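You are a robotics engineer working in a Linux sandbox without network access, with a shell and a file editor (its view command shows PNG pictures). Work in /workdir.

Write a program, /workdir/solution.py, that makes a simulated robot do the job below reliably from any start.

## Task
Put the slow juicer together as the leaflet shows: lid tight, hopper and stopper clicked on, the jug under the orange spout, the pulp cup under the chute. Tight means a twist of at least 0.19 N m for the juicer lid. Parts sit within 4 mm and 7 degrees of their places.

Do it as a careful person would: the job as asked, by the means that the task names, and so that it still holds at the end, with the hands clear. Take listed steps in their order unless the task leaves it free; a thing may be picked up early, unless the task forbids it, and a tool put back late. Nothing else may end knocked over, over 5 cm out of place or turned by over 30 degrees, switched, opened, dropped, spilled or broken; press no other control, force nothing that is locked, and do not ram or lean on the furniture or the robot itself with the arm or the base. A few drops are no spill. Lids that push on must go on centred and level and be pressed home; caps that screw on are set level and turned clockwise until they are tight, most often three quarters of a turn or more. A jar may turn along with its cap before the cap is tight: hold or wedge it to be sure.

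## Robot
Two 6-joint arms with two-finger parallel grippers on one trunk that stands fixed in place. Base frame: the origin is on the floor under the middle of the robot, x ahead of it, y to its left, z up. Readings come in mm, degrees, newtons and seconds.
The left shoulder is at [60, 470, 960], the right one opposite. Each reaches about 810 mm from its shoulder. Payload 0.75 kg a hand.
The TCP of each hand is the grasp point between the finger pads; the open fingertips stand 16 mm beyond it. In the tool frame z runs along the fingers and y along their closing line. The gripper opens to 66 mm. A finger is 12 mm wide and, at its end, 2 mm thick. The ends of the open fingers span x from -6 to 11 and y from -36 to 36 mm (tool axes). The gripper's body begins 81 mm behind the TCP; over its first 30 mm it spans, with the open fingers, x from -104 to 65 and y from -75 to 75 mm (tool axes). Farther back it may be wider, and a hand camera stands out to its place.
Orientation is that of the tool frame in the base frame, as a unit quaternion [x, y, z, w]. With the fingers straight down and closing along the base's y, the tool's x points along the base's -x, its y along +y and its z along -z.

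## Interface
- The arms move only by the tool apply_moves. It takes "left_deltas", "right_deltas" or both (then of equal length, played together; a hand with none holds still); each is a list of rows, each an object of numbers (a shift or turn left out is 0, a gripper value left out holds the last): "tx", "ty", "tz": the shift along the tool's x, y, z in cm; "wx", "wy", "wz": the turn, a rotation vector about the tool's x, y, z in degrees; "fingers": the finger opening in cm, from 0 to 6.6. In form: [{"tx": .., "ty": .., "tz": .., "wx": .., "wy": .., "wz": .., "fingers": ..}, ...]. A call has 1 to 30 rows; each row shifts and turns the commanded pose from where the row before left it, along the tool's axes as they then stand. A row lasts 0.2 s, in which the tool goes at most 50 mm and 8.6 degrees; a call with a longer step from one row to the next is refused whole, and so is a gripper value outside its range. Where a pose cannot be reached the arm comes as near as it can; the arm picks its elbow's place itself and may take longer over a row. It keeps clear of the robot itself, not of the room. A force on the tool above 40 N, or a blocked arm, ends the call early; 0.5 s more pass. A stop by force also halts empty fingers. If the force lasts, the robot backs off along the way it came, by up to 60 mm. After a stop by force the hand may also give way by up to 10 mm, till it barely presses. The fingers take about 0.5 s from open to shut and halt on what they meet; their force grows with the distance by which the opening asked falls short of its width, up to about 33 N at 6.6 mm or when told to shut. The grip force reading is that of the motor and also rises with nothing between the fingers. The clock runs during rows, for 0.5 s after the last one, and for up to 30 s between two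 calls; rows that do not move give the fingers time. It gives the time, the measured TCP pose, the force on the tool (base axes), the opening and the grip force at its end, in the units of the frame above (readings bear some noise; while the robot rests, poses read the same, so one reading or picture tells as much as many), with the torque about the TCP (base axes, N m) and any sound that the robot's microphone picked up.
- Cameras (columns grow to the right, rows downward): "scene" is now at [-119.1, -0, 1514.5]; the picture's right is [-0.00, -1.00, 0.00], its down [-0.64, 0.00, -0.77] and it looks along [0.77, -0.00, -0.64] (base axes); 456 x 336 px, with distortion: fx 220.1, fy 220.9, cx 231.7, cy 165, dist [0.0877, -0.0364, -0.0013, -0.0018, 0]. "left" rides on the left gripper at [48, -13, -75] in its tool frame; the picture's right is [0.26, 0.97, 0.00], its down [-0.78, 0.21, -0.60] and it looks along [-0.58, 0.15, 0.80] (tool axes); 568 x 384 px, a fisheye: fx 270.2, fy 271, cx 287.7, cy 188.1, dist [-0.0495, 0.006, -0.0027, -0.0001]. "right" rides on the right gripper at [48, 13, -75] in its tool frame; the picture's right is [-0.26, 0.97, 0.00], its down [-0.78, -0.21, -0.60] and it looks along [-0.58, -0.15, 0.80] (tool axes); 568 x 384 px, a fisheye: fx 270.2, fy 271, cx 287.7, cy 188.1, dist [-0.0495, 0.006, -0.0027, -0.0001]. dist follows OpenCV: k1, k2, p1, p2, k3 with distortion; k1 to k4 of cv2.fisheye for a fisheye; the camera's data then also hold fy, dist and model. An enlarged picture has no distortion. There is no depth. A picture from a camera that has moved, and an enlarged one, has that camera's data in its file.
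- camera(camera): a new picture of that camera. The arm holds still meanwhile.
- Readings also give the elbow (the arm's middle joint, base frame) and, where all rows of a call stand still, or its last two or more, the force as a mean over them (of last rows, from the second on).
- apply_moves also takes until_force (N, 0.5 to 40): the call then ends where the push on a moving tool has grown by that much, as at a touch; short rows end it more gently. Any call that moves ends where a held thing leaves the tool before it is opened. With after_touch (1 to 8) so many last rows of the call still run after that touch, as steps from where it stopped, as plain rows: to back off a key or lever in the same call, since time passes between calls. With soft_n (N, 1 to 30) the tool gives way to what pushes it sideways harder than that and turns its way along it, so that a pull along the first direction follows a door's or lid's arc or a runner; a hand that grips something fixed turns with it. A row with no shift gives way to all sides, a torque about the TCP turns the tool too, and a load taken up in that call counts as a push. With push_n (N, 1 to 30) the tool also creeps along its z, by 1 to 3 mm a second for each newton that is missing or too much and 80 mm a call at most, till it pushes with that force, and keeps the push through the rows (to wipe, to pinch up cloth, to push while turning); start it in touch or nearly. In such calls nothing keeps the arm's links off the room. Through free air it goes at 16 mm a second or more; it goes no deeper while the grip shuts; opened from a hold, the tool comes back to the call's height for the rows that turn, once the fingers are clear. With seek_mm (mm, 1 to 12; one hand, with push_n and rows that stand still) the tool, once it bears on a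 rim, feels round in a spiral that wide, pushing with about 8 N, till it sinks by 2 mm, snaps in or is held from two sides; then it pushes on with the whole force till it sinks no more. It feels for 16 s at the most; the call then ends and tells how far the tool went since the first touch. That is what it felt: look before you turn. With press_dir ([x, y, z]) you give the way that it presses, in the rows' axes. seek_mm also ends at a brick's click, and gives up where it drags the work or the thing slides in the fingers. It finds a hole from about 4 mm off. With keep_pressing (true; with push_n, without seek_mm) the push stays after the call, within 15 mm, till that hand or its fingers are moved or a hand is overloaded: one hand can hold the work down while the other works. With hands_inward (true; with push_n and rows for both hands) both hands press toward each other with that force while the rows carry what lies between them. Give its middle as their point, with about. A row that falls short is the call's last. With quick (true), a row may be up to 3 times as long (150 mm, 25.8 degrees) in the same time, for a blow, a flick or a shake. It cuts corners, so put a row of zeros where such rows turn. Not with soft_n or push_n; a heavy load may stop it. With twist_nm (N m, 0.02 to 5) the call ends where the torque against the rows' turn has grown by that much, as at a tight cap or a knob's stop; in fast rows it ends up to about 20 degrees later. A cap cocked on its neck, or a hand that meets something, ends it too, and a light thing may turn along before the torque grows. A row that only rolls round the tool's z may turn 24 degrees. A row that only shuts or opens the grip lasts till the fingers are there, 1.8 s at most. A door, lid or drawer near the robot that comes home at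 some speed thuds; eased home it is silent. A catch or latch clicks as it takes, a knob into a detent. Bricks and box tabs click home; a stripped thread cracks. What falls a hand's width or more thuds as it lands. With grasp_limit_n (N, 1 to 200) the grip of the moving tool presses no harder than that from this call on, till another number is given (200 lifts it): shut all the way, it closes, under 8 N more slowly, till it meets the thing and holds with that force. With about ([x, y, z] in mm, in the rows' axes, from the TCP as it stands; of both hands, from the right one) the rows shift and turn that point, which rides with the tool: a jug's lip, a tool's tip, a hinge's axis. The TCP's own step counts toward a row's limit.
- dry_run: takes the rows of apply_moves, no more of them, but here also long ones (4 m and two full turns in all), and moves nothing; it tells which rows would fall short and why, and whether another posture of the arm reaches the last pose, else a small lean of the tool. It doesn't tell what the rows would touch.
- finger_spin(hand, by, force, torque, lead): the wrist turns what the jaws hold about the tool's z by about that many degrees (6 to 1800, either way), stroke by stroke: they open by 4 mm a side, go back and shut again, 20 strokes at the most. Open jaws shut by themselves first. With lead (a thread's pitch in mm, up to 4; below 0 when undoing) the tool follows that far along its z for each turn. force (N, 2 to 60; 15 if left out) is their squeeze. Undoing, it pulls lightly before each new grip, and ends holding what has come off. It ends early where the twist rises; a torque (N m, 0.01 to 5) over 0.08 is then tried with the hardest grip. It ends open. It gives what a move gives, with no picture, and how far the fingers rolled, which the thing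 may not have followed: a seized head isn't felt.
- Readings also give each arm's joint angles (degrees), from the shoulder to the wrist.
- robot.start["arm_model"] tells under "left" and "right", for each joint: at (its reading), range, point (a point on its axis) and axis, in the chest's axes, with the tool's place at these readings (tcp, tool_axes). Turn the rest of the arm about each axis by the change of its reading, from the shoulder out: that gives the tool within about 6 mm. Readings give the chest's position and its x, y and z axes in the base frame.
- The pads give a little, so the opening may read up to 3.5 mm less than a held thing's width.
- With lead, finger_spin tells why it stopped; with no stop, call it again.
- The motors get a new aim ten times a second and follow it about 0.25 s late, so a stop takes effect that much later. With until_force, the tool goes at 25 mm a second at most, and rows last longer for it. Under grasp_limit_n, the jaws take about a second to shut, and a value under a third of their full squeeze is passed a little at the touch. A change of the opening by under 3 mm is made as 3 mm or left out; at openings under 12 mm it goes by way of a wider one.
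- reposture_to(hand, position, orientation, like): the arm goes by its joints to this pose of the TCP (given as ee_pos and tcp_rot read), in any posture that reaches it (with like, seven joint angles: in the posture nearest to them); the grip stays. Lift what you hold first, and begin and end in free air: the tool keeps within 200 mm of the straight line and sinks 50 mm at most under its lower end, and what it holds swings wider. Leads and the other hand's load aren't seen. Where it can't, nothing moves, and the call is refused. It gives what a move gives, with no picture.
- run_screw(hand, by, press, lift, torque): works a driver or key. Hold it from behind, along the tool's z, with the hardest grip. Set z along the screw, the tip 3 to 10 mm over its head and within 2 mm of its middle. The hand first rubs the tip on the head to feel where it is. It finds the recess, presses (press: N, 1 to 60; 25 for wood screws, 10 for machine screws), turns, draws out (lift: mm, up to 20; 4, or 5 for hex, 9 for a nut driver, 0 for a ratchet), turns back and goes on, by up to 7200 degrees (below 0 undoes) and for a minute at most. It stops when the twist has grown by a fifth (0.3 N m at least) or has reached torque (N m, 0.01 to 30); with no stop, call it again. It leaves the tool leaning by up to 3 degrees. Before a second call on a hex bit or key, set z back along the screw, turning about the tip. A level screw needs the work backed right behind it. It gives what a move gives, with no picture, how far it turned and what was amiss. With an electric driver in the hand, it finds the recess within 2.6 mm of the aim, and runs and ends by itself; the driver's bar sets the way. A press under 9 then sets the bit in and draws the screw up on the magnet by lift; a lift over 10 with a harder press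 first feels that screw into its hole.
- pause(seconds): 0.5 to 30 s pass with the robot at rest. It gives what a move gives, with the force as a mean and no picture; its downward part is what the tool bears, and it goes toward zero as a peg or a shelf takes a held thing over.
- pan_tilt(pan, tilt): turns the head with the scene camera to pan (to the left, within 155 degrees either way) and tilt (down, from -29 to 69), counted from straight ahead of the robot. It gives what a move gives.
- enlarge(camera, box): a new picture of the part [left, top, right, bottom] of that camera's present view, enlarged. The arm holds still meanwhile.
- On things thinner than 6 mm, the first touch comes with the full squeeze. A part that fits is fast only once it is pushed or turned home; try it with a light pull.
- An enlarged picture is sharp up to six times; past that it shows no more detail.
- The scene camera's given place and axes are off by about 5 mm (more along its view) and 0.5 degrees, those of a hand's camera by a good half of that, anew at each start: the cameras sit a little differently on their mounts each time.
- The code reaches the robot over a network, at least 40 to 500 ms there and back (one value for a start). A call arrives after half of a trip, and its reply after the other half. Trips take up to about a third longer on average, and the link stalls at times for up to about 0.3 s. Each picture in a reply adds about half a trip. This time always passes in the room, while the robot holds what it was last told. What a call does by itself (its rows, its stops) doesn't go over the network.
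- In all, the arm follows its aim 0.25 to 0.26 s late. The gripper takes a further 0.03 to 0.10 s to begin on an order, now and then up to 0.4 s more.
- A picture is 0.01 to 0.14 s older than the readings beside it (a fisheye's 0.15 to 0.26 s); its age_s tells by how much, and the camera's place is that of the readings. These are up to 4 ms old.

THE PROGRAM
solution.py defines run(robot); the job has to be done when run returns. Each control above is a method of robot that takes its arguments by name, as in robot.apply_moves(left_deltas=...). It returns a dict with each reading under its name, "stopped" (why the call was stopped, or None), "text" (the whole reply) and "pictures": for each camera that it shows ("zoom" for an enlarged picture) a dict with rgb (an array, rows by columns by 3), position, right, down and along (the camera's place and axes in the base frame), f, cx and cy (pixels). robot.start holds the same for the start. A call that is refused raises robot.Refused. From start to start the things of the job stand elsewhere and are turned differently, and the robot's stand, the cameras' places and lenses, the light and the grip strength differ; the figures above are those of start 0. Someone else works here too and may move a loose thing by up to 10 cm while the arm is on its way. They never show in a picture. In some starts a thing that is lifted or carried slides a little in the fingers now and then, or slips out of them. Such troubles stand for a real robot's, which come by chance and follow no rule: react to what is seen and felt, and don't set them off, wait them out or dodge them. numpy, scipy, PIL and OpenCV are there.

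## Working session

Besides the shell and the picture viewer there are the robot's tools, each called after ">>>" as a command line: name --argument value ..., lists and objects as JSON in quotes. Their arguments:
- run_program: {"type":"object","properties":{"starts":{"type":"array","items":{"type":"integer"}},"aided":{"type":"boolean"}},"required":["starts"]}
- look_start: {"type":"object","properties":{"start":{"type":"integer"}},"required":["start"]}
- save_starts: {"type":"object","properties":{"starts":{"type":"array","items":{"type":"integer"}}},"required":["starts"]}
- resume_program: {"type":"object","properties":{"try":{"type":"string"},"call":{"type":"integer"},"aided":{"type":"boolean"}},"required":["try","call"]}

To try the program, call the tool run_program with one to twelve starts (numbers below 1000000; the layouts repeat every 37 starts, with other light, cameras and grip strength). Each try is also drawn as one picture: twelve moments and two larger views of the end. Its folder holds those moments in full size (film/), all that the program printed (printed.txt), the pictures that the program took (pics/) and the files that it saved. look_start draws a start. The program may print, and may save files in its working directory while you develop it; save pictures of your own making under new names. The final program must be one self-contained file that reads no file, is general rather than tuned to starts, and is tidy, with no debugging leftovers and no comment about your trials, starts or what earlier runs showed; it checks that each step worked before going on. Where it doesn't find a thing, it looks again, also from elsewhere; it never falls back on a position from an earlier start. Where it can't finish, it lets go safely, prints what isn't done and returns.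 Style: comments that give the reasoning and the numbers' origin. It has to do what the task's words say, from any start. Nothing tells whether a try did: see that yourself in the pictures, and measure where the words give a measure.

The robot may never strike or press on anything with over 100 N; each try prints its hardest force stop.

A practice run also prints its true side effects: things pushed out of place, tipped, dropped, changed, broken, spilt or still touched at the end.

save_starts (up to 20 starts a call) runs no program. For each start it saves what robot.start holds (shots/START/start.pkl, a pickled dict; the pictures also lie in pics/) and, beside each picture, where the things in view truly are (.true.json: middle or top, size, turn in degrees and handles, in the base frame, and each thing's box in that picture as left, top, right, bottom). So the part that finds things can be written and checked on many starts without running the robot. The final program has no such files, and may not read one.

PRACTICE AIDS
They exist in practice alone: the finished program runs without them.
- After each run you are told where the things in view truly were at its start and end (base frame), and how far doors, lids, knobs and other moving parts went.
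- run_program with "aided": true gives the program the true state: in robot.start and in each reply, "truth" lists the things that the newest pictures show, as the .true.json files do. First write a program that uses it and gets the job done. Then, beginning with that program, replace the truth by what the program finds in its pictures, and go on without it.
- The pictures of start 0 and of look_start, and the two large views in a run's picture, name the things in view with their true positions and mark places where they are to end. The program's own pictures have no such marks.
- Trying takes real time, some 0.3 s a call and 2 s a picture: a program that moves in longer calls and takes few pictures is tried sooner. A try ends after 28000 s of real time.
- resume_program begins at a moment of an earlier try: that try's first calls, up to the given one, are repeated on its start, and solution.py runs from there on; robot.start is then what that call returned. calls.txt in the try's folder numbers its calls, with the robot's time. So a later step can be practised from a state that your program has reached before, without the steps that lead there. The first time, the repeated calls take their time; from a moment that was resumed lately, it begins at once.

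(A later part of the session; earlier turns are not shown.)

```bash
cd /workdir; cat src/f_moves.py; cat src/d_find.py
```

```text
from src.e_plan import *
# ----------------------------------------------------------------------------
# Handling: finding, taking and setting down
# ----------------------------------------------------------------------------

# How far a hand moves the bowl by holding it: on the motor it has 3 degrees of play, and it lifts on one side.
SWAY = np.array([1.2, 1.2, 1.5, 1.5, 1.5, 2.5])


class Hands:
    def __init__(self, robot):
        self.robot, self.belief = robot, Belief()
        self.arms = [Arm(robot, side, self.belief) for side in ("left", "right")]
        self.things = {name: Body(self.belief, name, shape) for name, shape in SHAPES.items()}
        self.eyes = Eyes(robot, self.belief, self.arms, self.things)
        self.planner = Planner(self.arms, self.things)
        self.steadied = None  # the part that a hand holds still in its place

    def home(self, arm):
        """The readings at which an arm is out of the way and its camera has the juicer in view from the side."""
        side = np.sign(arm.shoulder[1])
        return arm.angles(pose(p=(310, 500 * side, 1060)) @ spin(-88 * side) @ hinge(1, 142))

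    def move(self, arm, path, pace=30, **options):
        cut = arm.run(path, pace, **options)
        if cut and arm.held and "left the tool" in cut:
            name = arm.held.name
            arm.held = arm.held.forget()
            raise Trouble(f"the {name} slipped out of the fingers")
        if cut:
            raise Trouble(f"the {arm.side} arm was stopped: {cut}")

    def travel(self, arm, H):
        goal, fine = arm.reading_for(H)
        if not fine:
            raise Trouble(f"the {arm.side} hand cannot reach")
        self.move(arm, self.planner.route(arm, goal), 25 if arm.held else 40)

    def rest(self, *arms):
        for arm in arms:
            if np.abs(arm.q - self.home(arm)).max() > 3:
                self.move(arm, self.planner.route(arm, self.home(arm)), 40)
            if arm.opening < 60:  # open fingers hide less
                arm.grip(66)

    def missing(self):
        return [name for name in ("board", *COLOURS) if not self.things[name].known]

    def check(self, views):
        """Takes in these pictures. Tells which loose things are not where they were, and forgets those places."""
        gone = []
        for body, points in self.eyes.register(views).items():
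            if body.name in COLOURS and body.parent is None and points > 40:
                if body.support < 0.4:  # it may only have been nudged
                    self.eyes.refit(views, body, [7, 7, 0.3, 0.3, 0.3, 7])
                if body.support < FAINT:
                    gone.append((body, body.pose[:3, 3]))
                    body.forget()
        return gone

    def survey(self):
        """Finds all that is not known: by the head's camera, and then from above by those of the hands."""
        self.rest(*self.arms)
        whole, board = self.eyes.panorama(), self.things["board"]
        self.check([whole])
        wanted = self.missing()
        for name in wanted:
            if name != "stopper" and not Search(self.eyes, [whole]).find(name) and name == "board":
                raise Trouble("the board is not to be seen")
        for ahead, aside in ((-110, 330), (-110, 210), (0, 400), (-150, 480)):
            # From one side alone, a small thing or one that seems to lie is easily mistaken.
            doubtful = [name for name in wanted[wanted[:1] == ["board"]:] if self.doubtful(name)]
            if not doubtful:
                break
            for arm in self.arms:
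                side = np.sign(arm.shoulder[1])
                H = pose(p=board.pose[:3, 3] + (ahead, aside * side, 340)) @ hinge(1, 180)
                if arm.reading_for(H)[1]:
                    self.travel(arm, H)
            views = [self.eyes.picture(arm.camera) for arm in self.arms]
            self.check(views)
            for name in [name for name in COLOURS if name in doubtful or not self.things[name].known]:
                Search(self.eyes, [whole] + views).find(name)
            wanted = self.missing()

    def doubtful(self, name):
        body = self.things[name]
        return not body.known or lean(body.pose) > 30 or body.support < 0.6

    def look(self, arm, point, aside=False):
        """Looks at a place with the hand's camera and the head's and, if asked, with the other hand's from the side."""
        if arm.held:
            arm.held.shake(six(0.3, 0.4), PAD)
        if self.steadied:
            self.steadied.shake(SWAY / 4)
        views = [self.eyes.picture(arm.camera), self.eyes.zoom(self.eyes.head, point, 260)]
        views += [self.eyes.zoom(other.camera, point, 260) for other in self.arms if aside and other is not arm]
        for body, place in self.check(views):
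            Search(self.eyes, [self.eyes.zoom(self.eyes.head, place, 420), views[0]]).find(body.name)
        for sd in (3, 8):
            if arm.held and arm.held.support < 0.62:  # it may have slid in the fingers
                self.eyes.refit(views, arm.held, six(sd, 1.5 * sd), PAD)
        if self.steadied and self.steadied.support < 0.65:
            self.eyes.refit(views, self.steadied, SWAY)
        return views

    def look_closely(self, arm, body):
        """Looks at a part that is about to be taken. Tells how far off it was believed to be; None if it is gone."""
        before, part = body.pose, PARTS[body.name]
        views = self.look(arm, apply(before, body.shape.middle))
        if body.known and body.parent is None and (body.support < 0.7 or part.period):
            # Close up it may turn out to lie or to be turned otherwise than it seemed from afar.
            Search(self.eyes, views, apply(body.pose, body.shape.middle * UP)).find(body.name)
        if not body.known:
            return None
        if not part.period:  # a round part has no turn of its own, so it keeps the one that was planned with
            body.local = body.local @ spin(-yaw(inv(before) @ body.pose))
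        return gap(before, body.pose)

    def trim(self, arm, H, point, caution):
        """Lines up a point of the tool so that a turn of the shoulder alone takes it to its place at H.

        Tells the shoulder's angle for that, and whether the arm was moved.
        """
        for attempt in range(6):
            goal = arm.steer(H, point, caution + 0.1 * attempt)
            step = np.where(np.arange(6) == 1, arm.q, goal)
            if attempt == 5 or np.abs(step - arm.q).max() <= 0.05:
                return goal[1], attempt > 0
            self.move(arm, [step], 8)

    def take_hold(self, arm, name, grasp):
        """Shuts the fingers on a part, with the tool at `grasp` in the part's frame."""
        body, part = self.things[name], PARTS[name]

        def at(mm):
            return shifted(body.pose @ grasp, mm * self.planner.way_in(name, body.pose))

        arm.grip(min(part.width + 24, 66))
        self.travel(arm, at(HOVER))
        if body.parent is None:
            body.shake([2, 2, 0.3, 0.3, 0.3, 0.5] if lean(body.pose) < 3 else six(2, 3))
        # From high up the hand can follow a part that was moved; with the fingers beside it, it cannot.
        for upper, lower, leeway in ((HOVER, 18, six(45, 15)), (18, 0, six(6, 8))):
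            moved = self.look_closely(arm, body)
            if moved is None or norm(moved / leeway) > 1:
                raise Trouble(f"the {name} is not where it was")
            path = arm.line(at(upper), at(lower)) if norm(moved[:3]) > 6 else arm.line(at(lower))
            if self.planner.clearance(arm, path, hand_points(arm.opening), self.planner.obstacles(arm, [name])).min() < -1:
                raise Trouble(f"there is no room for the fingers at the {name}")
            self.move(arm, path, 12)
        for _ in range(2):
            if norm(arm.miss(at(0), PAD)[:3]) > 1.5:
                self.move(arm, [arm.steer(at(0), PAD, 0.8)], 8)
        arm.grip(0, 4)
        if not max(part.width - 4.5, 0.8) < arm.opening < part.width + 4:
            raise Trouble(f"the fingers did not shut on the {name} as they should")

    def pick(self, arm, name, grasp):
        body = self.things[name]
        self.take_hold(arm, name, grasp)
        arm.held, arm.taken_from = body, body.pose
        body.ride(arm)
        self.slide_near(arm)
        self.lift_clear(arm)
        body.shake(six(1.5, 3), PAD)
        self.look(arm, apply(body.pose, body.shape.middle))
        if body.support < FAINT:
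            raise Trouble(f"the {name} did not come along")

    def slide_near(self, arm):
        """Beyond a reach of some 710 mm the shoulder cannot lift a load, so that is first slid toward it."""
        inward = (arm.shoulder - arm.held.pose[:3, 3]) * [1, 1, 0]
        excess, points = norm(inward) - 685, self.planner.carried(arm)
        if excess < 15 or lean(arm.held.pose) > 3:
            return
        options, others = [], self.planner.obstacles(arm, ["board"])
        for angle, mm in itertools.product(range(-45, 46, 15), np.linspace(10, excess, 5)):
            H = shifted(arm.pose, mm * apply(spin(angle), unit(inward)))
            path = np.array([nudged(arm.pose, share * gap(arm.pose, H)) for share in (0.33, 0.67, 1)])
            free = self.planner.room(apply(path, points) + 12 * UP, others).min()
            if free > 3 and arm.reading_for(H)[1]:
                options.append((mm * np.cos(np.radians(angle)) + 2 * min(free, 10), H))
        if options:
            self.move(arm, arm.line(max(options, key=lambda option: option[0])[1]), 10, touching=True)

    def way_round(self, name, M):
        """The step aside that a thing at M needs before it can rise: under the bowl's outlets there are only 23 mm."""
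        bowl = self.things["bowl"]
        if PARTS[name].lead or not bowl.known or lean(M) > 30:
            return None
        roofed = bowl.shape.dist(apply(inv(bowl.pose) @ shifted(M, 35 * UP), SHAPES[name].skin(6))).min() < 3
        return 75 * unit((M - bowl.pose)[:3, 3] * [1, 1, 0]) if roofed and bowl.parent else None

    def lift_clear(self, arm):
        """Goes up until the hand and what it holds are clear of all else."""
        aside = self.way_round(arm.held.name, arm.held.pose)
        if aside is not None:
            self.move(arm, arm.line(shifted(arm.pose, 6 * UP), shifted(arm.pose, 8 * UP + aside)), 10)
        for _ in range(4):
            self.draw_back(arm, UP)
            if self.planner.clearance(arm, arm.q[None], self.planner.carried(arm), self.planner.obstacles(arm))[0] > 10:
                break

    def lower(self, arm, at, point, end, force=8):
        """Goes down in short steps to the height `end`, pressing up to a force where it sticks. Tells the height reached."""
        def height():
            return -arm.miss(at(0), point)[2]

        push = 0
        while height() > end + 1.2 and push <= force:
            before = height()
            self.move(arm, [arm.pressing(at(max(before - 5, end - 1)), point, -push * UP)], 5, touching=True)
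            push = push + 4 if height() > before - 1 else max(push - 4, 0)
        return height()

    def enter(self, arm, at, point, height):
        """Lines up just above a height, by pictures from three sides, and goes 3 mm below it by the shoulder alone."""
        self.move(arm, arm.line(at(height + 8)), 10)
        for caution in (0.35, 0.6, 0.85):
            self.look(arm, apply(arm.pose, point()), aside=True)
            if abs(arm.miss(at(height + 8), point())[2]) > 4 or norm(arm.miss(at(height), point())[:2]) > 7:
                self.move(arm, arm.line(at(height + 8)), 8)
            shoulder, moved = self.trim(arm, at(height), point(), caution)
            if not moved:
                break
        beyond = np.degrees(3 / norm(arm.pose[:2, 3] - arm.shoulder[:2]))
        self.move(arm, [np.where(np.arange(6) == 1, shoulder + beyond, arm.q)], 3, touching=True)

    def let_go(self, arm, width, way):
        """Opens the fingers a little and draws them back."""
        if arm.held:
            arm.held.ride(None)
            arm.held.shake([1.5, 1.5, 1.5, 1.5, 1.5, 2])
            arm.held = None
        arm.grip(min(width + 11, 66), 3, grasp_limit_n=200)
        self.draw_back(arm, way)

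    def draw_back(self, arm, way):
        """Goes 40 mm this way; at the end of its reach the arm also comes back a little."""
        for back in (0, 8, 20, 40):
            H = shifted(arm.pose, 40 * way + back * unit(arm.shoulder - arm.pose[:3, 3]))
            if arm.reading_for(H)[1]:
                return self.move(arm, arm.line(H), 10)

    def set_down(self, arm, goal):
        """Stands what the hand holds at a free place."""
        body = arm.held

        def at(mm):
            return shifted(goal, mm * UP) @ inv(body.relative)

        self.travel(arm, at(30))
        body.shake(six(1, 2), PAD)
        self.look(arm, goal[:3, 3])
        self.move(arm, arm.line(at(6)), 8)
        self.lower(arm, at, body.relative[:3, 3], 0, 4)
        arm.relax()
        self.let_go(arm, PARTS[body.name].width, self.planner.way_in(body.name, goal))
        body.settle(goal, [20, 20, 0.3, 0.3, 0.3, 20] if lean(goal) < 3 else six(20, 20))
        self.look(arm, goal[:3, 3])
from src.d_eyes import *
# ----------------------------------------------------------------------------
# Finding things anywhere on the table: each is tried at every place, and in
# every way that it can rest, for edges of its outline beside its colour.
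# ----------------------------------------------------------------------------

def grid(xs, ys, step):
    return np.stack(np.meshgrid(np.arange(*xs, step), np.arange(*ys, step), [0.0]), -1).reshape(-1, 3)


def ground(board, P):
    """The height of what lies under the points: the board or the table."""
    on = np.all(np.abs(apply(inv(board.pose), P)[..., :2]) < board.shape.box[1, :2], -1)
    return board.pose[2, 3] + on * board.shape.box[1, 2]


def lying_tilts(shape):
    """The tilts at which a round thing lies on one straight stretch of its outline without falling over."""
    rz = np.vstack([s.rz for s in shape.solids if isinstance(s, Lathe) and not s.at.any()])
    rim = rz[ConvexHull(rz).vertices]
    along, middle = np.roll(rim, -1, 0) - rim, np.array([0, shape.middle[2]]) - rim
    under = np.sum(middle * unit(along), 1)
    tilts = np.degrees(np.arctan2(along[:, 1], along[:, 0]))
    return [t for t in tilts[(under > -3) & (under < norm(along) + 3) & (norm(along) > 6)] if t > 30]


def rested(board, shape, attitude, places):
    """Poses of a shape in this attitude, let down with its middle over each of the places."""
    P, places = apply(attitude, shape.skin(5) - shape.middle * UP), places * [1, 1, 0]
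    low = P[ConvexHull(P).vertices]
    low = low[low[:, 2] < low[:, 2].min() + 13]
    poses = np.tile(attitude @ pose(p=-shape.middle * UP), (len(places), 1, 1))
    poses[:, :3, 3] += places + (ground(board, places[:, None] + low) - low[:, 2]).max(1)[:, None] * UP
    return poses


class Search:
    SURE = 0.5  # the share of its edges that a thing must show; where it truly is, it shows 0.6 to 0.9

    def __init__(self, eyes, views, around=None):
        """A search all over the table, or a finer one close round a point."""
        self.eyes, self.views, self.board, self.fine = eyes, views, eyes.things["board"], around is not None
        self.around = around if self.fine else self.board.pose[:3, 3] if self.board.known else None

    def wood(self, view):
        """The board's colour in this picture, which stands for the light and the camera's cast."""
        uv = view.project(apply(self.board.pose, grid((-150, 151), (-380, 381), 20)))
        tones = view.sample(uv[None])[0][view.shows(uv)]
        return np.median(tones if len(tones) > 20 else view.tones.reshape(-1, 3), 0)

    def unexplained(self, view, name):
        """How near each pixel is to this thing's colour; 0 where something known is."""
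        like = view.likeness(self.wood(view) + COLOURS[name])
        for shape, M, _ in self.eyes.screens(view, self.board):
            for solid in shape.solids:
                P = apply(M, solid.skin(25))
                uv = view.project(P[(P - view.pose[:3, 3]) @ view.pose[:3, 2] > 0])
                if len(uv):
                    outline = cv2.convexHull(np.int32(np.clip(uv, -2000, 4000).round()))
                    cv2.fillConvexPoly(like, outline, 0)
                    cv2.polylines(like, [outline], True, 0, 5)
        return like

    def scores(self, shape, poses, maps):
        """How well the pictures agree with each of these poses, which differ in place only."""
        total, cells = np.zeros(len(poses)), np.unique(poses[:, :2, 3] // 160, axis=0, return_inverse=True)[1].ravel()
        for cell, (view, edges) in itertools.product(range(cells.max() + 1), zip(self.views, maps)):
            k = np.nonzero(cells == cell)[0]
            M = poses[k].mean(0)
            X, N = visible_edges(view, shape, M, spacing=8)
            if len(X):
                uv = view.project(apply(poses[k], X))
                score = view.agreement(edges, uv, view.across(apply(M, X), N @ M[:3, :3].T)[1])
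                total[k] += np.where(view.shows(uv).mean(1) > 0.6, np.maximum(score, 0), 0)
        return total

    def peaks(self, shape, poses, scores, count):
        """The best poses that are not in a known thing's place, nor near a better one."""
        out = []
        for k in np.argsort(-scores)[:1000]:
            P = apply(poses[k], shape.skin(12))
            taken = any(b.shape.dist(apply(inv(b.pose), P)).min() < -3 or norm(b.pose[:3, 3] - poses[k][:3, 3]) < 25
                        for b in self.eyes.things.values() if b.known and b is not self.board)
            apart = np.sort([norm(apply(M, shape.skin(12)) - P).max() for M in out] + [1e3, 1e3])
            if not taken and (apart[0] > 10 if self.fine else apart[0] > 25 and apart[1] > 130):
                out.append(poses[k])
                LOG2('        score',scores[k].round(2),poses[k][:3,3].round())
                if len(out) == count:
                    break
        return out

    def board_guess(self):
        """The board is yellower than the table along all four sides, whatever else stands on parts of them."""
        view, places, total = self.views[0], grid((300, 750), (-300, 300), 4) + (TABLE + 12) * UP, 0
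        corners = self.board.shape.box[1] * np.array([(-1, -1, 0), (1, -1, 0), (1, 1, 0), (-1, 1, 0)])
        for a, b in zip(corners, np.roll(corners, -1, 0)):
            X, outward = places[:, None] + spaced(a, b, norm(b - a) / 24), np.cross(unit(b - a), UP)
            inner, outer = (view.sample(view.project(X + mm * outward))[..., 2] for mm in (-8, 8))
            total = total + np.tanh(np.median(inner - outer, 1) / 0.06)
        return pose(p=places[total.argmax()] - 12 * UP)

    def guesses(self, name):
        """Poses of a thing with their uncertainty: standing ones first, then those that lean on the board's edge or lie."""
        if name == "board":
            yield self.board_guess(), [8, 8, 0.3, 0.1, 0.1, 1]
            return
        shape = Shape(*[s for s in SHAPES[name].solids if isinstance(s, Lathe) and not s.at.any()])
        places, maps = grid((-20, 21), (-20, 21), 2) if self.fine else grid((-230, 280), (-600, 601), 5), []
        places += self.around * [1, 1, 0]
        places = places[LEAFLET.dist(apply(inv(self.board.pose), places + (TABLE + 10) * UP)) > 10]
        fill, P = 0, places + (TABLE + 12 + 0.8 * shape.middle[2]) * UP
        for view in self.views:
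            view.follow()
            like, uv = self.unexplained(view, name), view.project(P)
            maps.append(view.edge_maps(4) * cv2.dilate(np.minimum(2 * like, 1), np.ones((7, 7))))
            fill = fill + view.sample(uv[None], cv2.GaussianBlur(like, (0, 0), 0.2 * shape.reach))[0, :, 0] * view.shows(uv)
        poses = rested(self.board, shape, np.eye(4), places)
        poses = poses[poses[:, 2, 3] < ground(self.board, places) + 1]
        standing = self.peaks(shape, poses, self.scores(shape, poses, maps), 3)
        for M in standing[:1]:
            yield self.turned(name, M), [5, 5, 0.3, 0.3, 0.3, 3]
        near, foot = places[np.argsort(-fill)[:900]], shape.solids[-1].rz[1, 0]
        for tilts, sd in (((11, 15, 20), [7, 7, 0.5, 4, 4, 4]), (lying_tilts(shape), [5, 5, 1.5, 4, 4, 8])):
            sets = []
            for tilt, way in itertools.product(tilts, range(0, 360, 20)):
                poses = rested(self.board, shape, spin(way) @ hinge(1, tilt) @ spin(-way), near)
                if tilt < 30:  # leaning, it touches the table with one side of its foot and has the other over the board
                    low, high = (apply(poses, apply(spin(way), (s * foot, 0, 0))[None])[:, 0] for s in (1, -1))
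                    poses = poses[(low[:, 2] < TABLE + 4) & (ground(self.board, high) > TABLE + 6)]
                if len(poses) and (tilt < 175 or way == 0):
                    sets.append(poses)
            if sets:
                for M in self.peaks(shape, np.vstack(sets), np.concatenate([self.scores(shape, s, maps) for s in sets]), 3):
                    yield self.turned(name, M), sd
        for M in standing[1:]:
            yield self.turned(name, M), [5, 5, 0.3, 0.3, 0.3, 3]

    def turned(self, name, M):
        """The pose turned about its axis so that the part's orange piece lies on the most orange."""
        if name not in PARTS or not PARTS[name].period:
            return M
        poses = M @ spin(wrap(np.arange(0, PARTS[name].period, 2), PARTS[name].period))
        P, total = apply(poses, SHAPES[name].solids[-1].skin(5)), 0
        if PARTS[name].period == 180:
            P = np.concatenate([P, apply(poses @ spin(180), SHAPES[name].solids[-1].skin(5))], 1)
        for view in self.views:
            uv = view.project(P)
            orange = cv2.GaussianBlur(view.likeness(self.wood(view) + ORANGE), (0, 0), 2)
            total = total + (view.sample(uv, orange)[..., 0] * view.shows(uv)).mean(1)
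        return poses[np.argmax(total)]

    def find(self, name):
        """Fits each guess to the pictures, and keeps the best if enough of its edges are there."""
        body, belief = self.eyes.things[name], self.eyes.belief

        def result(bonus=0.0):
            """From one side a standing thing may look like a tilted one, so that has to fit better."""
            merit = body.support + bonus - np.interp(lean(body.pose), (4, 8, 40), (0, 0.04, 0.12))
            return merit, body.support, body.local, belief.x, belief.cov

        before, best = (belief.x, belief.cov), result(0.02) if self.fine else None
        body.forget()
        for M, sd in self.guesses(name):
            belief.x, belief.cov = before[0].copy(), before[1].copy()
            body.put(M, six(0, 0))
            P = apply(M, body.shape.skin(8))
            body.shake(sd, P[P[:, 2] < P[:, 2].min() + 1].mean(0))  # it stays on the ground where it touches
            points = self.eyes.register(self.views, [body]).get(body, 0)
            LOG2('     ',name,apply(M,body.shape.middle*UP).round(),round(lean(M)),'->',apply(body.pose,body.shape.middle*UP).round(),round(lean(body.pose)),points,round(body.support,2))
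            if points > 12 and body.support > (self.SURE if name in COLOURS else FAINT) and (not best or result()[0] > best[0]):
                best = result()
            body.local, (belief.x, belief.cov) = None, before
            if best and best[0] > self.SURE + (0.25 if self.fine else 0.15):
                break
        if best:
            body.support, body.local, belief.x, belief.cov = best[1:]
        return body.known
```

```bash
cd /workdir; cat src/e_plan.py; cat src/d_eyes.py
```

```text
from src.d_find import *
# ----------------------------------------------------------------------------
# Planning: clearance, ways through the air, and how to take and set down a part.
# ----------------------------------------------------------------------------

PAD = np.array([2.0, 0, 10])  # the middle of the fingers' contact, in the tool frame
TURNS = np.arange(0, 360, 15)
HOVER = 55  # from this far off a part is looked at before the fingers go round it


def hand_points(opening):
    """Points on the hand: dense at the fingertips, sparser farther up."""
    fingers = [np.vstack([P[P[:, 2] > -20], Q[Q[:, 2] <= -20]]) + (0, s * opening / 2, 0)
               for s in FINGERS for P, Q in [(FINGERS[s].skin(4), FINGERS[s].skin(10))]]
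    return np.vstack([HAND.skin(18), *fingers])


def strain(q):
    """How awkward a posture is: a stretched elbow jerks, and joints near their ends leave no room to correct."""
    over = np.maximum(np.array([-140, -50, 50, -40, 35, -140]) - q, 0) + np.maximum(q - [140, 65, 140, 40, 105, 140], 0)
    return np.sum((over / [15, 10, 16, 45, 15, 18]) ** 2, -1) + (q[..., 3] / 70) ** 2


def trespass(holds, side, border):
    """The cost of each hold for the hand's reaching over the line y = border from the left (1) or the right (-1)."""
    return (np.maximum(side * (border - apply(holds, HAND.skin(18))[..., 1]), 0).max(-1) / 8) ** 2


@dataclass
class Transfer:
    """One way to take a part and set it down."""

    arm: Arm
    grasp: np.ndarray   # the tool in the part's frame
    turn: float         # by how much the part ends turned about its axis from the goal's pose
    cost: float


class Planner:
    def __init__(self, arms, things):
        self.arms, self.things = arms, things

    def obstacles(self, arm, skip=()):
        out = [(b.shape, b.pose) for b in self.things.values()
               if b.known and b.name not in skip and not (arm.held and arm.held in (b, b.parent))]
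        for other in self.arms:
            if other is not arm:
                out += [(HAND, other.pose), (other.limbs(), np.eye(4))] + [(f.shape, f.pose) for f in other.fingers.values()]
        return out + [(LEAFLET, self.things["board"].pose), (BEAM, np.eye(4))]

    def room(self, P, obstacles, most=25):
        """The least distance of each set of points (sets, n, 3) from the table and the obstacles, up to `most`."""
        flat = P.reshape(-1, 3)
        least = np.minimum(flat[:, 2] - self.things["board"].pose[2, 3], most)
        x, y, z = columns = np.ascontiguousarray(flat.T)
        low, high = columns.min(1), columns.max(1)
        for shape, M in obstacles:
            middle, half = apply(M, shape.middle), np.abs(M[:3, :3]) @ (shape.box[1] - shape.middle) + most
            if np.all((middle + half > low) & (middle - half < high)):
                k = np.nonzero((abs(x - middle[0]) < half[0]) & (abs(y - middle[1]) < half[1]) & (abs(z - middle[2]) < half[2]))[0]
                if len(k):
                    least[k] = np.minimum(least[k], shape.dist(apply(inv(M), flat[k])))
        return least.reshape(P.shape[:-1]).min(-1)

    def clearance(self, arm, q, points, obstacles):
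        """The same for the forearm and for points that ride on the tool, at each of a stack of readings."""
        frames = arm.frames(q)
        forearm = apply(frames[2], np.linspace(0, arm.links[1], 8)[:, None] * UP)
        return np.minimum(self.room(apply(arm.true(q), points), obstacles), self.room(forearm, obstacles, 70) - 45)

    @staticmethod
    def carried(arm):
        """Points on the hand and on what it holds, in the tool frame."""
        load = [apply(arm.held.relative, arm.held.shape.skin(9))] if arm.held else []
        return np.vstack([hand_points(arm.opening), *load])

    def route(self, arm, goal):
        """A way to the readings `goal`: up, across and down, as low as keeps 25 mm from everything."""
        points, obstacles = self.carried(arm), self.obstacles(arm)
        ends = self.clearance(arm, np.array([arm.q, goal]), points, obstacles)

        def raised(q, mm, veer):
            H = arm.true(q)
            straight, fine = arm.reading_for(shifted(H, mm * UP))
            swing = np.degrees(mm / max(norm(H[:2, 3] - arm.shoulder[:2]), 250))
            q = straight if fine and straight[2] > 30 else q + [0, -swing, 0, 0, swing, 0]
            return np.clip(q + [veer * swing, 0, 0, 0, 0, 0], arm.LOW, arm.HIGH)

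        @functools.cache
        def ascent(end, mm):
            """Two corners on the way up from one end. It veers aside if that keeps it farther from things."""
            ways = [np.array([raised((arm.q, goal)[end], mm * k / 4, veer) for k in (1, 2, 3, 4)]) for veer in (0, 0.2, -0.2)]
            free = [self.clearance(arm, way, points, obstacles).min() for way in ways]
            return list(ways[np.argmax(np.add(free, [2, 0, 0]))][1::2])

        best, lifts = None, (0, 30, 60, 100, 150, 210, 290)
        for a, b in sorted(itertools.product(lifts, lifts), key=sum):
            if best and best[0] < 0.25 * (a + b):
                break
            corners = [arm.q, *ascent(0, a), *ascent(1, b)[::-1], goal]
            q = np.vstack([np.linspace(u, v, int(stride(arm.tool(u), arm.tool(v)) / 18) + 2)[1:]
                           for u, v in zip(corners, corners[1:])])
            if np.min(arm.links[:2] @ np.sin(np.radians([q[:, 1], q[:, 1] + q[:, 2]]))) < 120:
                continue  # with the wrist over the shoulder the arm would swing round
            place = arm.tool(np.vstack([arm.q, q]))[:, :3, 3]
            gone = np.cumsum(norm(np.diff(place, axis=0)))
            wanted, least = (np.minimum(np.minimum(share * ends[0] + rate * gone, share * ends[1] + rate * (gone[-1] - gone)), most)
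                             for share, rate, most in ((1, 0.2, 25), (0.5, 0.04, 12)))
            free = self.clearance(arm, q, points, obstacles)
            cost = 0.25 * (a + b) + 12 * np.maximum(wanted - free, 0).max()
            if np.all(free > least - 2) and (best is None or cost < best[0]):
                best = cost, corners[1:]
        if best is None:
            raise Trouble(f"no free way for the {arm.side} hand")
        return best[1]

    @staticmethod
    def holds(part):
        """Tool poses in the part's frame (variant, turn round its axis), and what speaks against each variant.

        The fingers close across the wall or the axis; the hand may pitch about that line. Pitched forward, its
        camera looks in under the part and the arm reaches farther.
        """
        pitches = np.arange(-70, 71, 10) if part.radius else np.arange(-100, 101, 10)
        variants = [(side, pitch) for side in ((1, -1) if part.radius else (1,)) for pitch in pitches]
        poses = [pose(p=(0, side * part.radius, part.height)) @ hinge(0, -side * part.taper) @ hinge(1, 180 - pitch)
                 @ pose(p=-PAD) for side, pitch in variants]
        return spin(TURNS) @ np.array(poses)[:, None], np.array([((pitch - 20) / 30) ** 2 for _, pitch in variants])

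    @staticmethod
    def way_in(name, M):
        """A part is come at along its axis, but from above if it lies and is taken round its middle."""
        return M[:3, 2] if lean(M) < 40 or PARTS[name].radius else UP

    def transfer(self, arm, name, start, goal, seated, wish=None, bound=60):
        """The best way for this arm to bring a part from the pose start to the pose goal; None if all cost more than `bound`.

        A round part may be turned freely on the way. `wish` gives a further cost of each hold at the goal.
        """
        part, shape = PARTS[name], SHAPES[name]
        holds, awkward = self.holds(part)
        (drop, lead), others = (part.drop, part.lead) if seated else (0, 0), self.obstacles(arm, skip=[name])
        readings, costs = [], []
        for M, rises in ((start, (0, 12, 30, HOVER)), (goal, np.linspace(drop, max(lead + 30, 45), 4))):
            poses = np.array([shifted(M @ holds, r * self.way_in(name, M)) for r in rises])
            (q, fine), cramped = arm.reading_for(poses, 1.5), ~arm.reading_for(poses, 5)[1].all(0)
            readings.append(q)
            costs.append(np.where(fine.all(0), (strain(q[0]) + strain(q[-1])) / 2 + 4 * cramped, np.inf))
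        if seated and name == "auger":  # it must be free to turn by 30 degrees either way
            low = np.where(fine[0], strain(q[0]), np.inf)
            costs[1] = (costs[1] + np.max([np.roll(low, k, 1) for k in range(-2, 3)], 0)) / 2
        keyed = np.where(wrap(TURNS[None] - TURNS[:, None], part.period or 1) == 0, 0, np.inf)
        total = awkward[:, None, None] + costs[0][:, :, None] + costs[1][:, None, :] + keyed
        if wish:
            total += wish(holds)[:, None, :]
        total += (np.abs(readings[0][0][:, :, None, 5] - readings[1][0][:, None, :, 5]) / 150) ** 2
        hands = hand_points(min(part.width + 24, 66)), hand_points(part.width + 10)

        @functools.cache
        def tightness(end, variant, turn):
            """The cost of want of room at one end."""
            if shape.dist(apply(holds[variant, turn], hands[0])).min() < 2:
                return np.inf
            q = readings[end][:, variant, turn]
            free = self.clearance(arm, q, hands[end], others)
            free[0] *= 1 if end and seated else 2  # the fingertips come near the ground in any case
            free = free.min()
            if free > 0.5:
                way_out = np.array([shifted(arm.true(q[-1]), mm * UP) for mm in (30, 60, 90, 120)])
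                free = min(free, self.room(apply(way_out, hands[end]), others).min() - 4)
            if end and seated:  # there the neighbours are near by design, and the hand is guided by the part
                return np.inf if free < 0.5 else 0 if drop else (max(10 - free, 0) / 4) ** 2
            return np.inf if free < 0.5 else (max(20 - free, 0) / 5) ** 2

        best = None
        for k in np.argsort(total, axis=None):
            variant, a, b = np.unravel_index(k, total.shape)
            cost = total[variant, a, b]
            if cost >= bound:
                break
            if cost + tightness(0, variant, a) < bound:
                cost += tightness(0, variant, a) + tightness(1, variant, b)
                if cost < bound:
                    best, bound = Transfer(arm, holds[variant, a], TURNS[b] - TURNS[a], cost), cost
        return best

    def best(self, arms, *job, bound=60):
        """The cheapest transfer by any of these arms, or None."""
        ways = [self.transfer(arm, *job, bound=bound) for arm in arms]
        return min(filter(None, ways), key=lambda way: way.cost, default=None)

    def spots(self, name, arms, keep_free, lying):
        """Free places on the board for a part, as poses; roomy ones that these arms reach with ease come first."""
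        board, size = self.things["board"], SHAPES[name].reach if lying else np.abs(SHAPES[name].box[:, :2]).max()
        xs, ys = (board.shape.box[:, k] + [size + 8, -size - 7] for k in (0, 1))
        places = apply(board.pose, grid(xs, ys, 25) + board.shape.box[1] * UP)
        taken = [(b.shape, b.pose) for b in self.things.values() if b.known and b.name not in ("board", name)] + keep_free
        P = np.vstack([apply(M, shape.skin(12)) for shape, M in taken])
        room = norm(places[:, None, :2] - P[:, :2]).min(1) - size
        far = sum(np.maximum(norm(places[:, :2] - arm.shoulder[:2]) - 480, 0) ** 2 / 150 for arm in arms)
        way = norm(places - self.things[name].pose[:3, 3])
        order = np.argsort(far + 0.2 * way - 4 * np.minimum(room, 45))
        return [pose(p=places[k]) for k in order if room[k] > 14 and way[k] > 50]

    def stroke(self, arm):
        """The best way for this arm to turn the lid: its cost, the hold, and the turns between which it can swing."""
        lid, (holds, _) = self.things["lid"].pose, self.holds(PARTS["lid"])
        points, others, best = hand_points(66), self.obstacles(arm, skip=["lid"]), (np.inf, None, None)
        for hold in holds[10:17]:  # pitched by 0 to 60 degrees
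            q, fine = arm.reading_for(lid @ hold, 4)
            fine &= arm.reading_for(shifted(lid @ hold, 40 * UP), 2)[1]
            cost = np.where(fine & (self.clearance(arm, q, points, others) > 6), strain(q), np.inf)
            for first, count in itertools.product(range(len(TURNS)), range(3, 8)):
                k = (first - np.arange(count + 1)) % len(TURNS)
                if np.abs(np.diff(q[k], axis=0)).max() < 40:
                    option = cost[k].max() + 30 / count, hold[first], TURNS[count]
                    best = min(best, option, key=lambda o: o[0])
        return best
from src.c_arm import *
# ----------------------------------------------------------------------------
# Looking: the believed edges of everything in view are drawn onto the picture's.
# ----------------------------------------------------------------------------

def visible_edges(view, shape, M, screens=(), spacing=4.5):
    """Points and across-directions (in the shape's frame) of the edges that the view should show of a shape at M."""
    eye, middle = view.pose[:3, 3], apply(M, shape.middle)
    local_eye, scale = apply(inv(M), eye), view.lens["f"] / max(norm(middle - eye), 60)
    none = np.zeros((0, 3)), np.zeros((0, 3))
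    off_axis = np.arccos(np.clip(unit(middle - eye) @ view.pose[:3, 2], -1, 1))
    if off_axis - np.arcsin(min(1, shape.reach / norm(middle - eye))) > view.half_angle:
        return none
    X, N, outline, which = shape.edges(local_eye, np.clip(spacing / scale, 1, min(9, shape.reach / 8)))
    keep = np.nonzero(view.shows(view.project(apply(M, X))))[0]
    keep = keep[~shape.hides((X + 0.3 * N * outline[:, None])[keep], local_eye, which=which[keep])]
    for screen, S, grow in screens:
        if len(keep):
            keep = keep[~screen.hides(apply(inv(S) @ M, X[keep]), apply(inv(S), eye), grow)]
    return (X[keep], N[keep]) if len(keep) > 5 else none


def pixel_rates(view, X, about):
    """Pixels of the points X, and how a twist about a point moves them: (6, n, 2)."""
    uv = view.project(X)
    steps = [np.eye(3)[k] + 0 * X for k in range(3)] + [np.radians(np.cross(np.eye(3)[k], X - about)) for k in range(3)]
    return uv, np.array([view.project(X + step) - uv for step in steps])


class Eyes:
    def __init__(self, robot, belief, arms, things):
        self.robot, self.belief, self.arms, self.things = robot, belief, arms, things
        self.head = Body(belief, "scene")
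        self.wide = {arm.side: View(robot.start["pictures"][arm.side]) for arm in arms}
        for arm in arms:
            self.wide[arm.side].mount(arm.camera, self.wide[arm.side].pose)
        self.dice = np.random.default_rng(0)

    def aim_head(self, tilt):
        self.robot.pan_tilt(pan=0, tilt=tilt)
        self.head.put(self.picture(self.head).pose, six(9, 0.6))

    def picture(self, camera):
        view = View(self.robot.camera(camera=camera.name)["pictures"][camera.name])
        self.wide[camera.name] = view.mount(camera, view.pose)
        if camera.parent:  # the arm may have crept since it was read
            camera.parent.q = camera.parent.angles(view.pose @ inv(camera.local))
        return view

    def zoom(self, camera, point, field):
        """An enlarged picture, about `field` mm wide round a point."""
        wide, arm = self.wide[camera.name], camera.parent
        wide.follow()
        width = np.clip(field * wide.lens["f"] / norm(point - wide.pose[:3, 3]), wide.size[0] / 6, wide.size[0] / 2)
        half = width / 2 * (np.ones(2) if arm else wide.size / wide.size[0])
        uv = np.clip(wide.project(point), half, wide.size - half)
        reply = self.robot.enlarge(camera=camera.name, box=[float(b) for b in (*(uv - half), *(uv + half))])
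        return View(reply["pictures"]["zoom"]).mount(camera, arm.tool(arm.q) @ camera.local if arm else camera.local)

    def panorama(self):
        """The table in one picture, pieced together from enlarged ones. It is taken bare of the arms."""
        def matrix(lens):
            return (np.array([[lens["f"], 0, lens["cx"]], [0, lens["f"], lens["cy"]], [0, 0, 1]])
                    @ [lens["right"], lens["down"], lens["along"]])

        lens = {key: self.wide["scene"].lens[key] for key in ("position", "right", "down", "along")}
        lens.update(f=800, cx=700, cy=340)
        total = np.zeros((540, 1400, 4), np.float32)
        for x, y in itertools.product((370, 680), (-540, -180, 180, 540)):
            tile = self.zoom(self.head, np.array([x, y, TABLE + 40]), 520)
            fade = np.outer(*[np.hanning(n) for n in tile.size[::-1]])[..., None]  # a seam would look like an edge
            total += cv2.warpPerspective(np.float32(np.dstack([tile.lens["rgb"] * fade, fade])),
                                         matrix(lens) @ np.linalg.inv(matrix(tile.lens)), total.shape[1::-1])
        lens["rgb"] = total[..., :3] / np.maximum(total[..., 3:], 1e-9)
        return View({**lens, "bare": True}).mount(self.head, self.head.local)

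    def arms_in(self, view):
        return [] if "bare" in view.lens else self.arms

    def screens(self, view, but=None):
        """All that may hide something in this view, each with the margin that its edges are given."""
        out = [(b.shape, b.pose, -0.4 if b.name == "board" else 1.5) for b in self.things.values() if b.known and b is not but]
        for arm in self.arms_in(view):
            out += [(f.shape, f.pose, 1.5) for f in arm.fingers.values() if f is not but]
            if view.camera is not arm.camera:
                out += [(HAND, arm.pose, 3), (arm.limbs(), np.eye(4), 5)]
        return out

    def sights(self, views, only=None):
        """The edges that each view should show of each body."""
        out = []
        for view in views:
            view.follow()
            fingers = [f for arm in self.arms_in(view) for f in arm.fingers.values()]
            for body in only or fingers + [b for b in self.things.values() if b.known]:
                # Only the wedge of a finger is modelled closely enough to measure by, and not at an enlarged close-up.
                if body.name == "finger" and body.parent is view.camera.parent and "dist" not in view.lens:
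                    continue
                X, N = visible_edges(view, body.shape, body.pose, self.screens(view, body))
                keep = X[:, 2] > -30 if body.name == "finger" else slice(None)
                if len(X[keep]):
                    out.append((view, body, X[keep], N[keep]))
        return out

    def leeway(self, group):
        """How far these sights of one view may be off together: rows and spread of their twist, and the sd in pixels."""
        view, lead = max(group, key=lambda s: len(s[2]))[:2]
        view.follow()
        about = apply(lead.pose, lead.shape.middle)
        rows = carry(-about) @ (lead.motion() - view.camera.motion())
        value, axes = np.linalg.eigh(rows @ self.belief.cov @ rows.T)
        spread = axes * np.sqrt(np.maximum(value, 0))
        X = np.vstack([apply(b.pose, X) for _, b, X, _ in group])
        N = np.vstack([N @ b.pose[:3, :3].T for _, b, _, N in group])
        X, N = X[::len(X) // 350 + 1], N[::len(X) // 350 + 1]
        d = view.across(X, N)[1]
        sd = np.median(norm(np.einsum("knc,nc,kj->nj", pixel_rates(view, X, about)[1], d, spread)))
        return X, d, about, rows, spread, sd

    def home_in(self, view, sights):
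        """Tries guesses drawn from the belief, so that the fine fit starts within a few pixels of the edges.

        Things that can only be off together are tried together, and those with the most edges first.
        """
        mine, variance = sorted((s for s in sights if s[0] is view), key=lambda s: -len(s[2])), np.diag(self.belief.cov)
        own = [s for s in mine if s[1].name == "finger" and s[1].parent is view.camera.parent]
        hands = [[s for s in mine if s[1].parent is arm] for arm in self.arms if arm is not view.camera.parent]
        firm = [s for s in mine if s[1].parent not in self.arms and np.all(variance[s[1].slot][:5] < [150, 150, 150, 1, 1])]
        for group in [own, firm, *hands] + [[s] for s in mine if s[1].name != "finger"]:
            points = sum(len(s[2]) for s in group)
            if points < 25:
                continue
            X, d, about, rows, spread, sd = self.leeway(group)
            if sd < 2.5 or (group is not own and points < 8 * sd and all(s[1].name == "finger" for s in group)):
                continue
            centre = np.zeros(6)
            for count, share in ((int(np.clip(100 * sd ** 2, 1000, 6000)), 1.4), (600, 0.3), (300, 0.1)):
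                twist = spread @ centre
                uv, rates = pixel_rates(view, about + twist[:3] + (X - about) @ rot(twist[3:]).T, about + twist[:3])
                draws = np.vstack([np.zeros(6), share * self.dice.standard_normal((count, 6))])
                shifts = ((draws @ spread.T) @ rates.reshape(6, -1)).reshape(len(draws), -1, 2)
                score = view.agreement(view.edge_maps(4 if sd * share > 4 else 2), uv + shifts, d)
                centre = centre + draws[np.argmax(score - 0.004 * norm(centre + draws) ** 2)]
            self.belief.tell(rows, spread @ centre, six(0.7, 0.3))

    def register(self, views, only=None):
        """Updates the belief by these pictures. Tells, for each thing they should show, how many edge points it had."""
        belief = self.belief
        prior, cov = belief.x.copy(), belief.cov.copy()
        sights = self.sights(views, only)
        for view in views:
            self.home_in(view, sights)
        vague = {sight[:2] for sight in sights if self.leeway([sight])[-1] > 4}
        belief.cov, doubted = cov, set()
        for reach in (8, 6, 5, 4, 3, 3, 2.5):
            if reach in (8, 4):
                sights = [sight for sight in self.sights(views, only) if sight[:2] not in vague]
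            H, g, hits = np.zeros(cov.shape), np.zeros(len(cov)), {}
            for view, body, X, N in sights:
                view.follow()
                M = body.pose
                about = apply(M, X.mean(0))
                info, pull, hit = edge_pull(view, apply(M, X), N @ M[:3, :3].T, about, reach)
                hits.setdefault(body, []).append(hit)
                if body not in doubted:
                    # However many points agree, the shapes and the lens are only this good.
                    slop = six(1.5, 0.3) if body.name == "board" else six(0.15, 0.15)
                    damp = np.linalg.inv(np.eye(6) + info @ np.diag(slop ** 2))
                    rows = carry(-about) @ (body.motion() - view.camera.motion())
                    H, g = H + rows.T @ damp @ info @ rows, g + rows.T @ damp @ pull
            hits = {body: np.concatenate(h) for body, h in hits.items()}
            if reach <= 4:
                doubted = {body for body, h in hits.items() if h.mean() < FAINT}
            inverse = np.linalg.inv(np.eye(len(cov)) + H @ cov)
            belief.x = prior + cov @ inverse @ (g + H @ (belief.x - prior))
        belief.cov = (cov @ inverse + (cov @ inverse).T) / 2
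        for body, h in hits.items():
            body.support = h.mean()
        return {body: len(h) for body, h in hits.items()}

    def refit(self, views, body, sd, about=None):
        """Fits a thing afresh from a wider doubt, and keeps that only if it explains the pictures clearly better."""
        before = self.belief.x.copy(), self.belief.cov.copy(), body.support
        body.shake(sd, about)
        self.register(views, [body] + [b for b in self.things.values() if b.known and b.parent is body])
        if body.support < max(before[2] + 0.08, 0.45):
            self.belief.x, self.belief.cov, body.support = before


FAINT = 0.25  # a thing with fewer of its edges confirmed is not where it is believed to be


def edge_pull(view, X, N, about, reach):
    """Normal equations for the twist about a point that lays these edges on the picture's, and which are met."""
    miss, scale, sure = view.match(X, N, reach)
    weight = sure / (1 + (miss * scale / (0.35 * reach)) ** 2) ** 2 / ((0.7 / scale) ** 2 + 0.2 ** 2) / 3
    J = np.c_[N, np.radians(np.cross(X - about, N))]
    return J.T @ (J * weight[:, None]), J.T @ (weight * miss), sure * (np.abs(miss) < 0.3 + 1 / scale)
```

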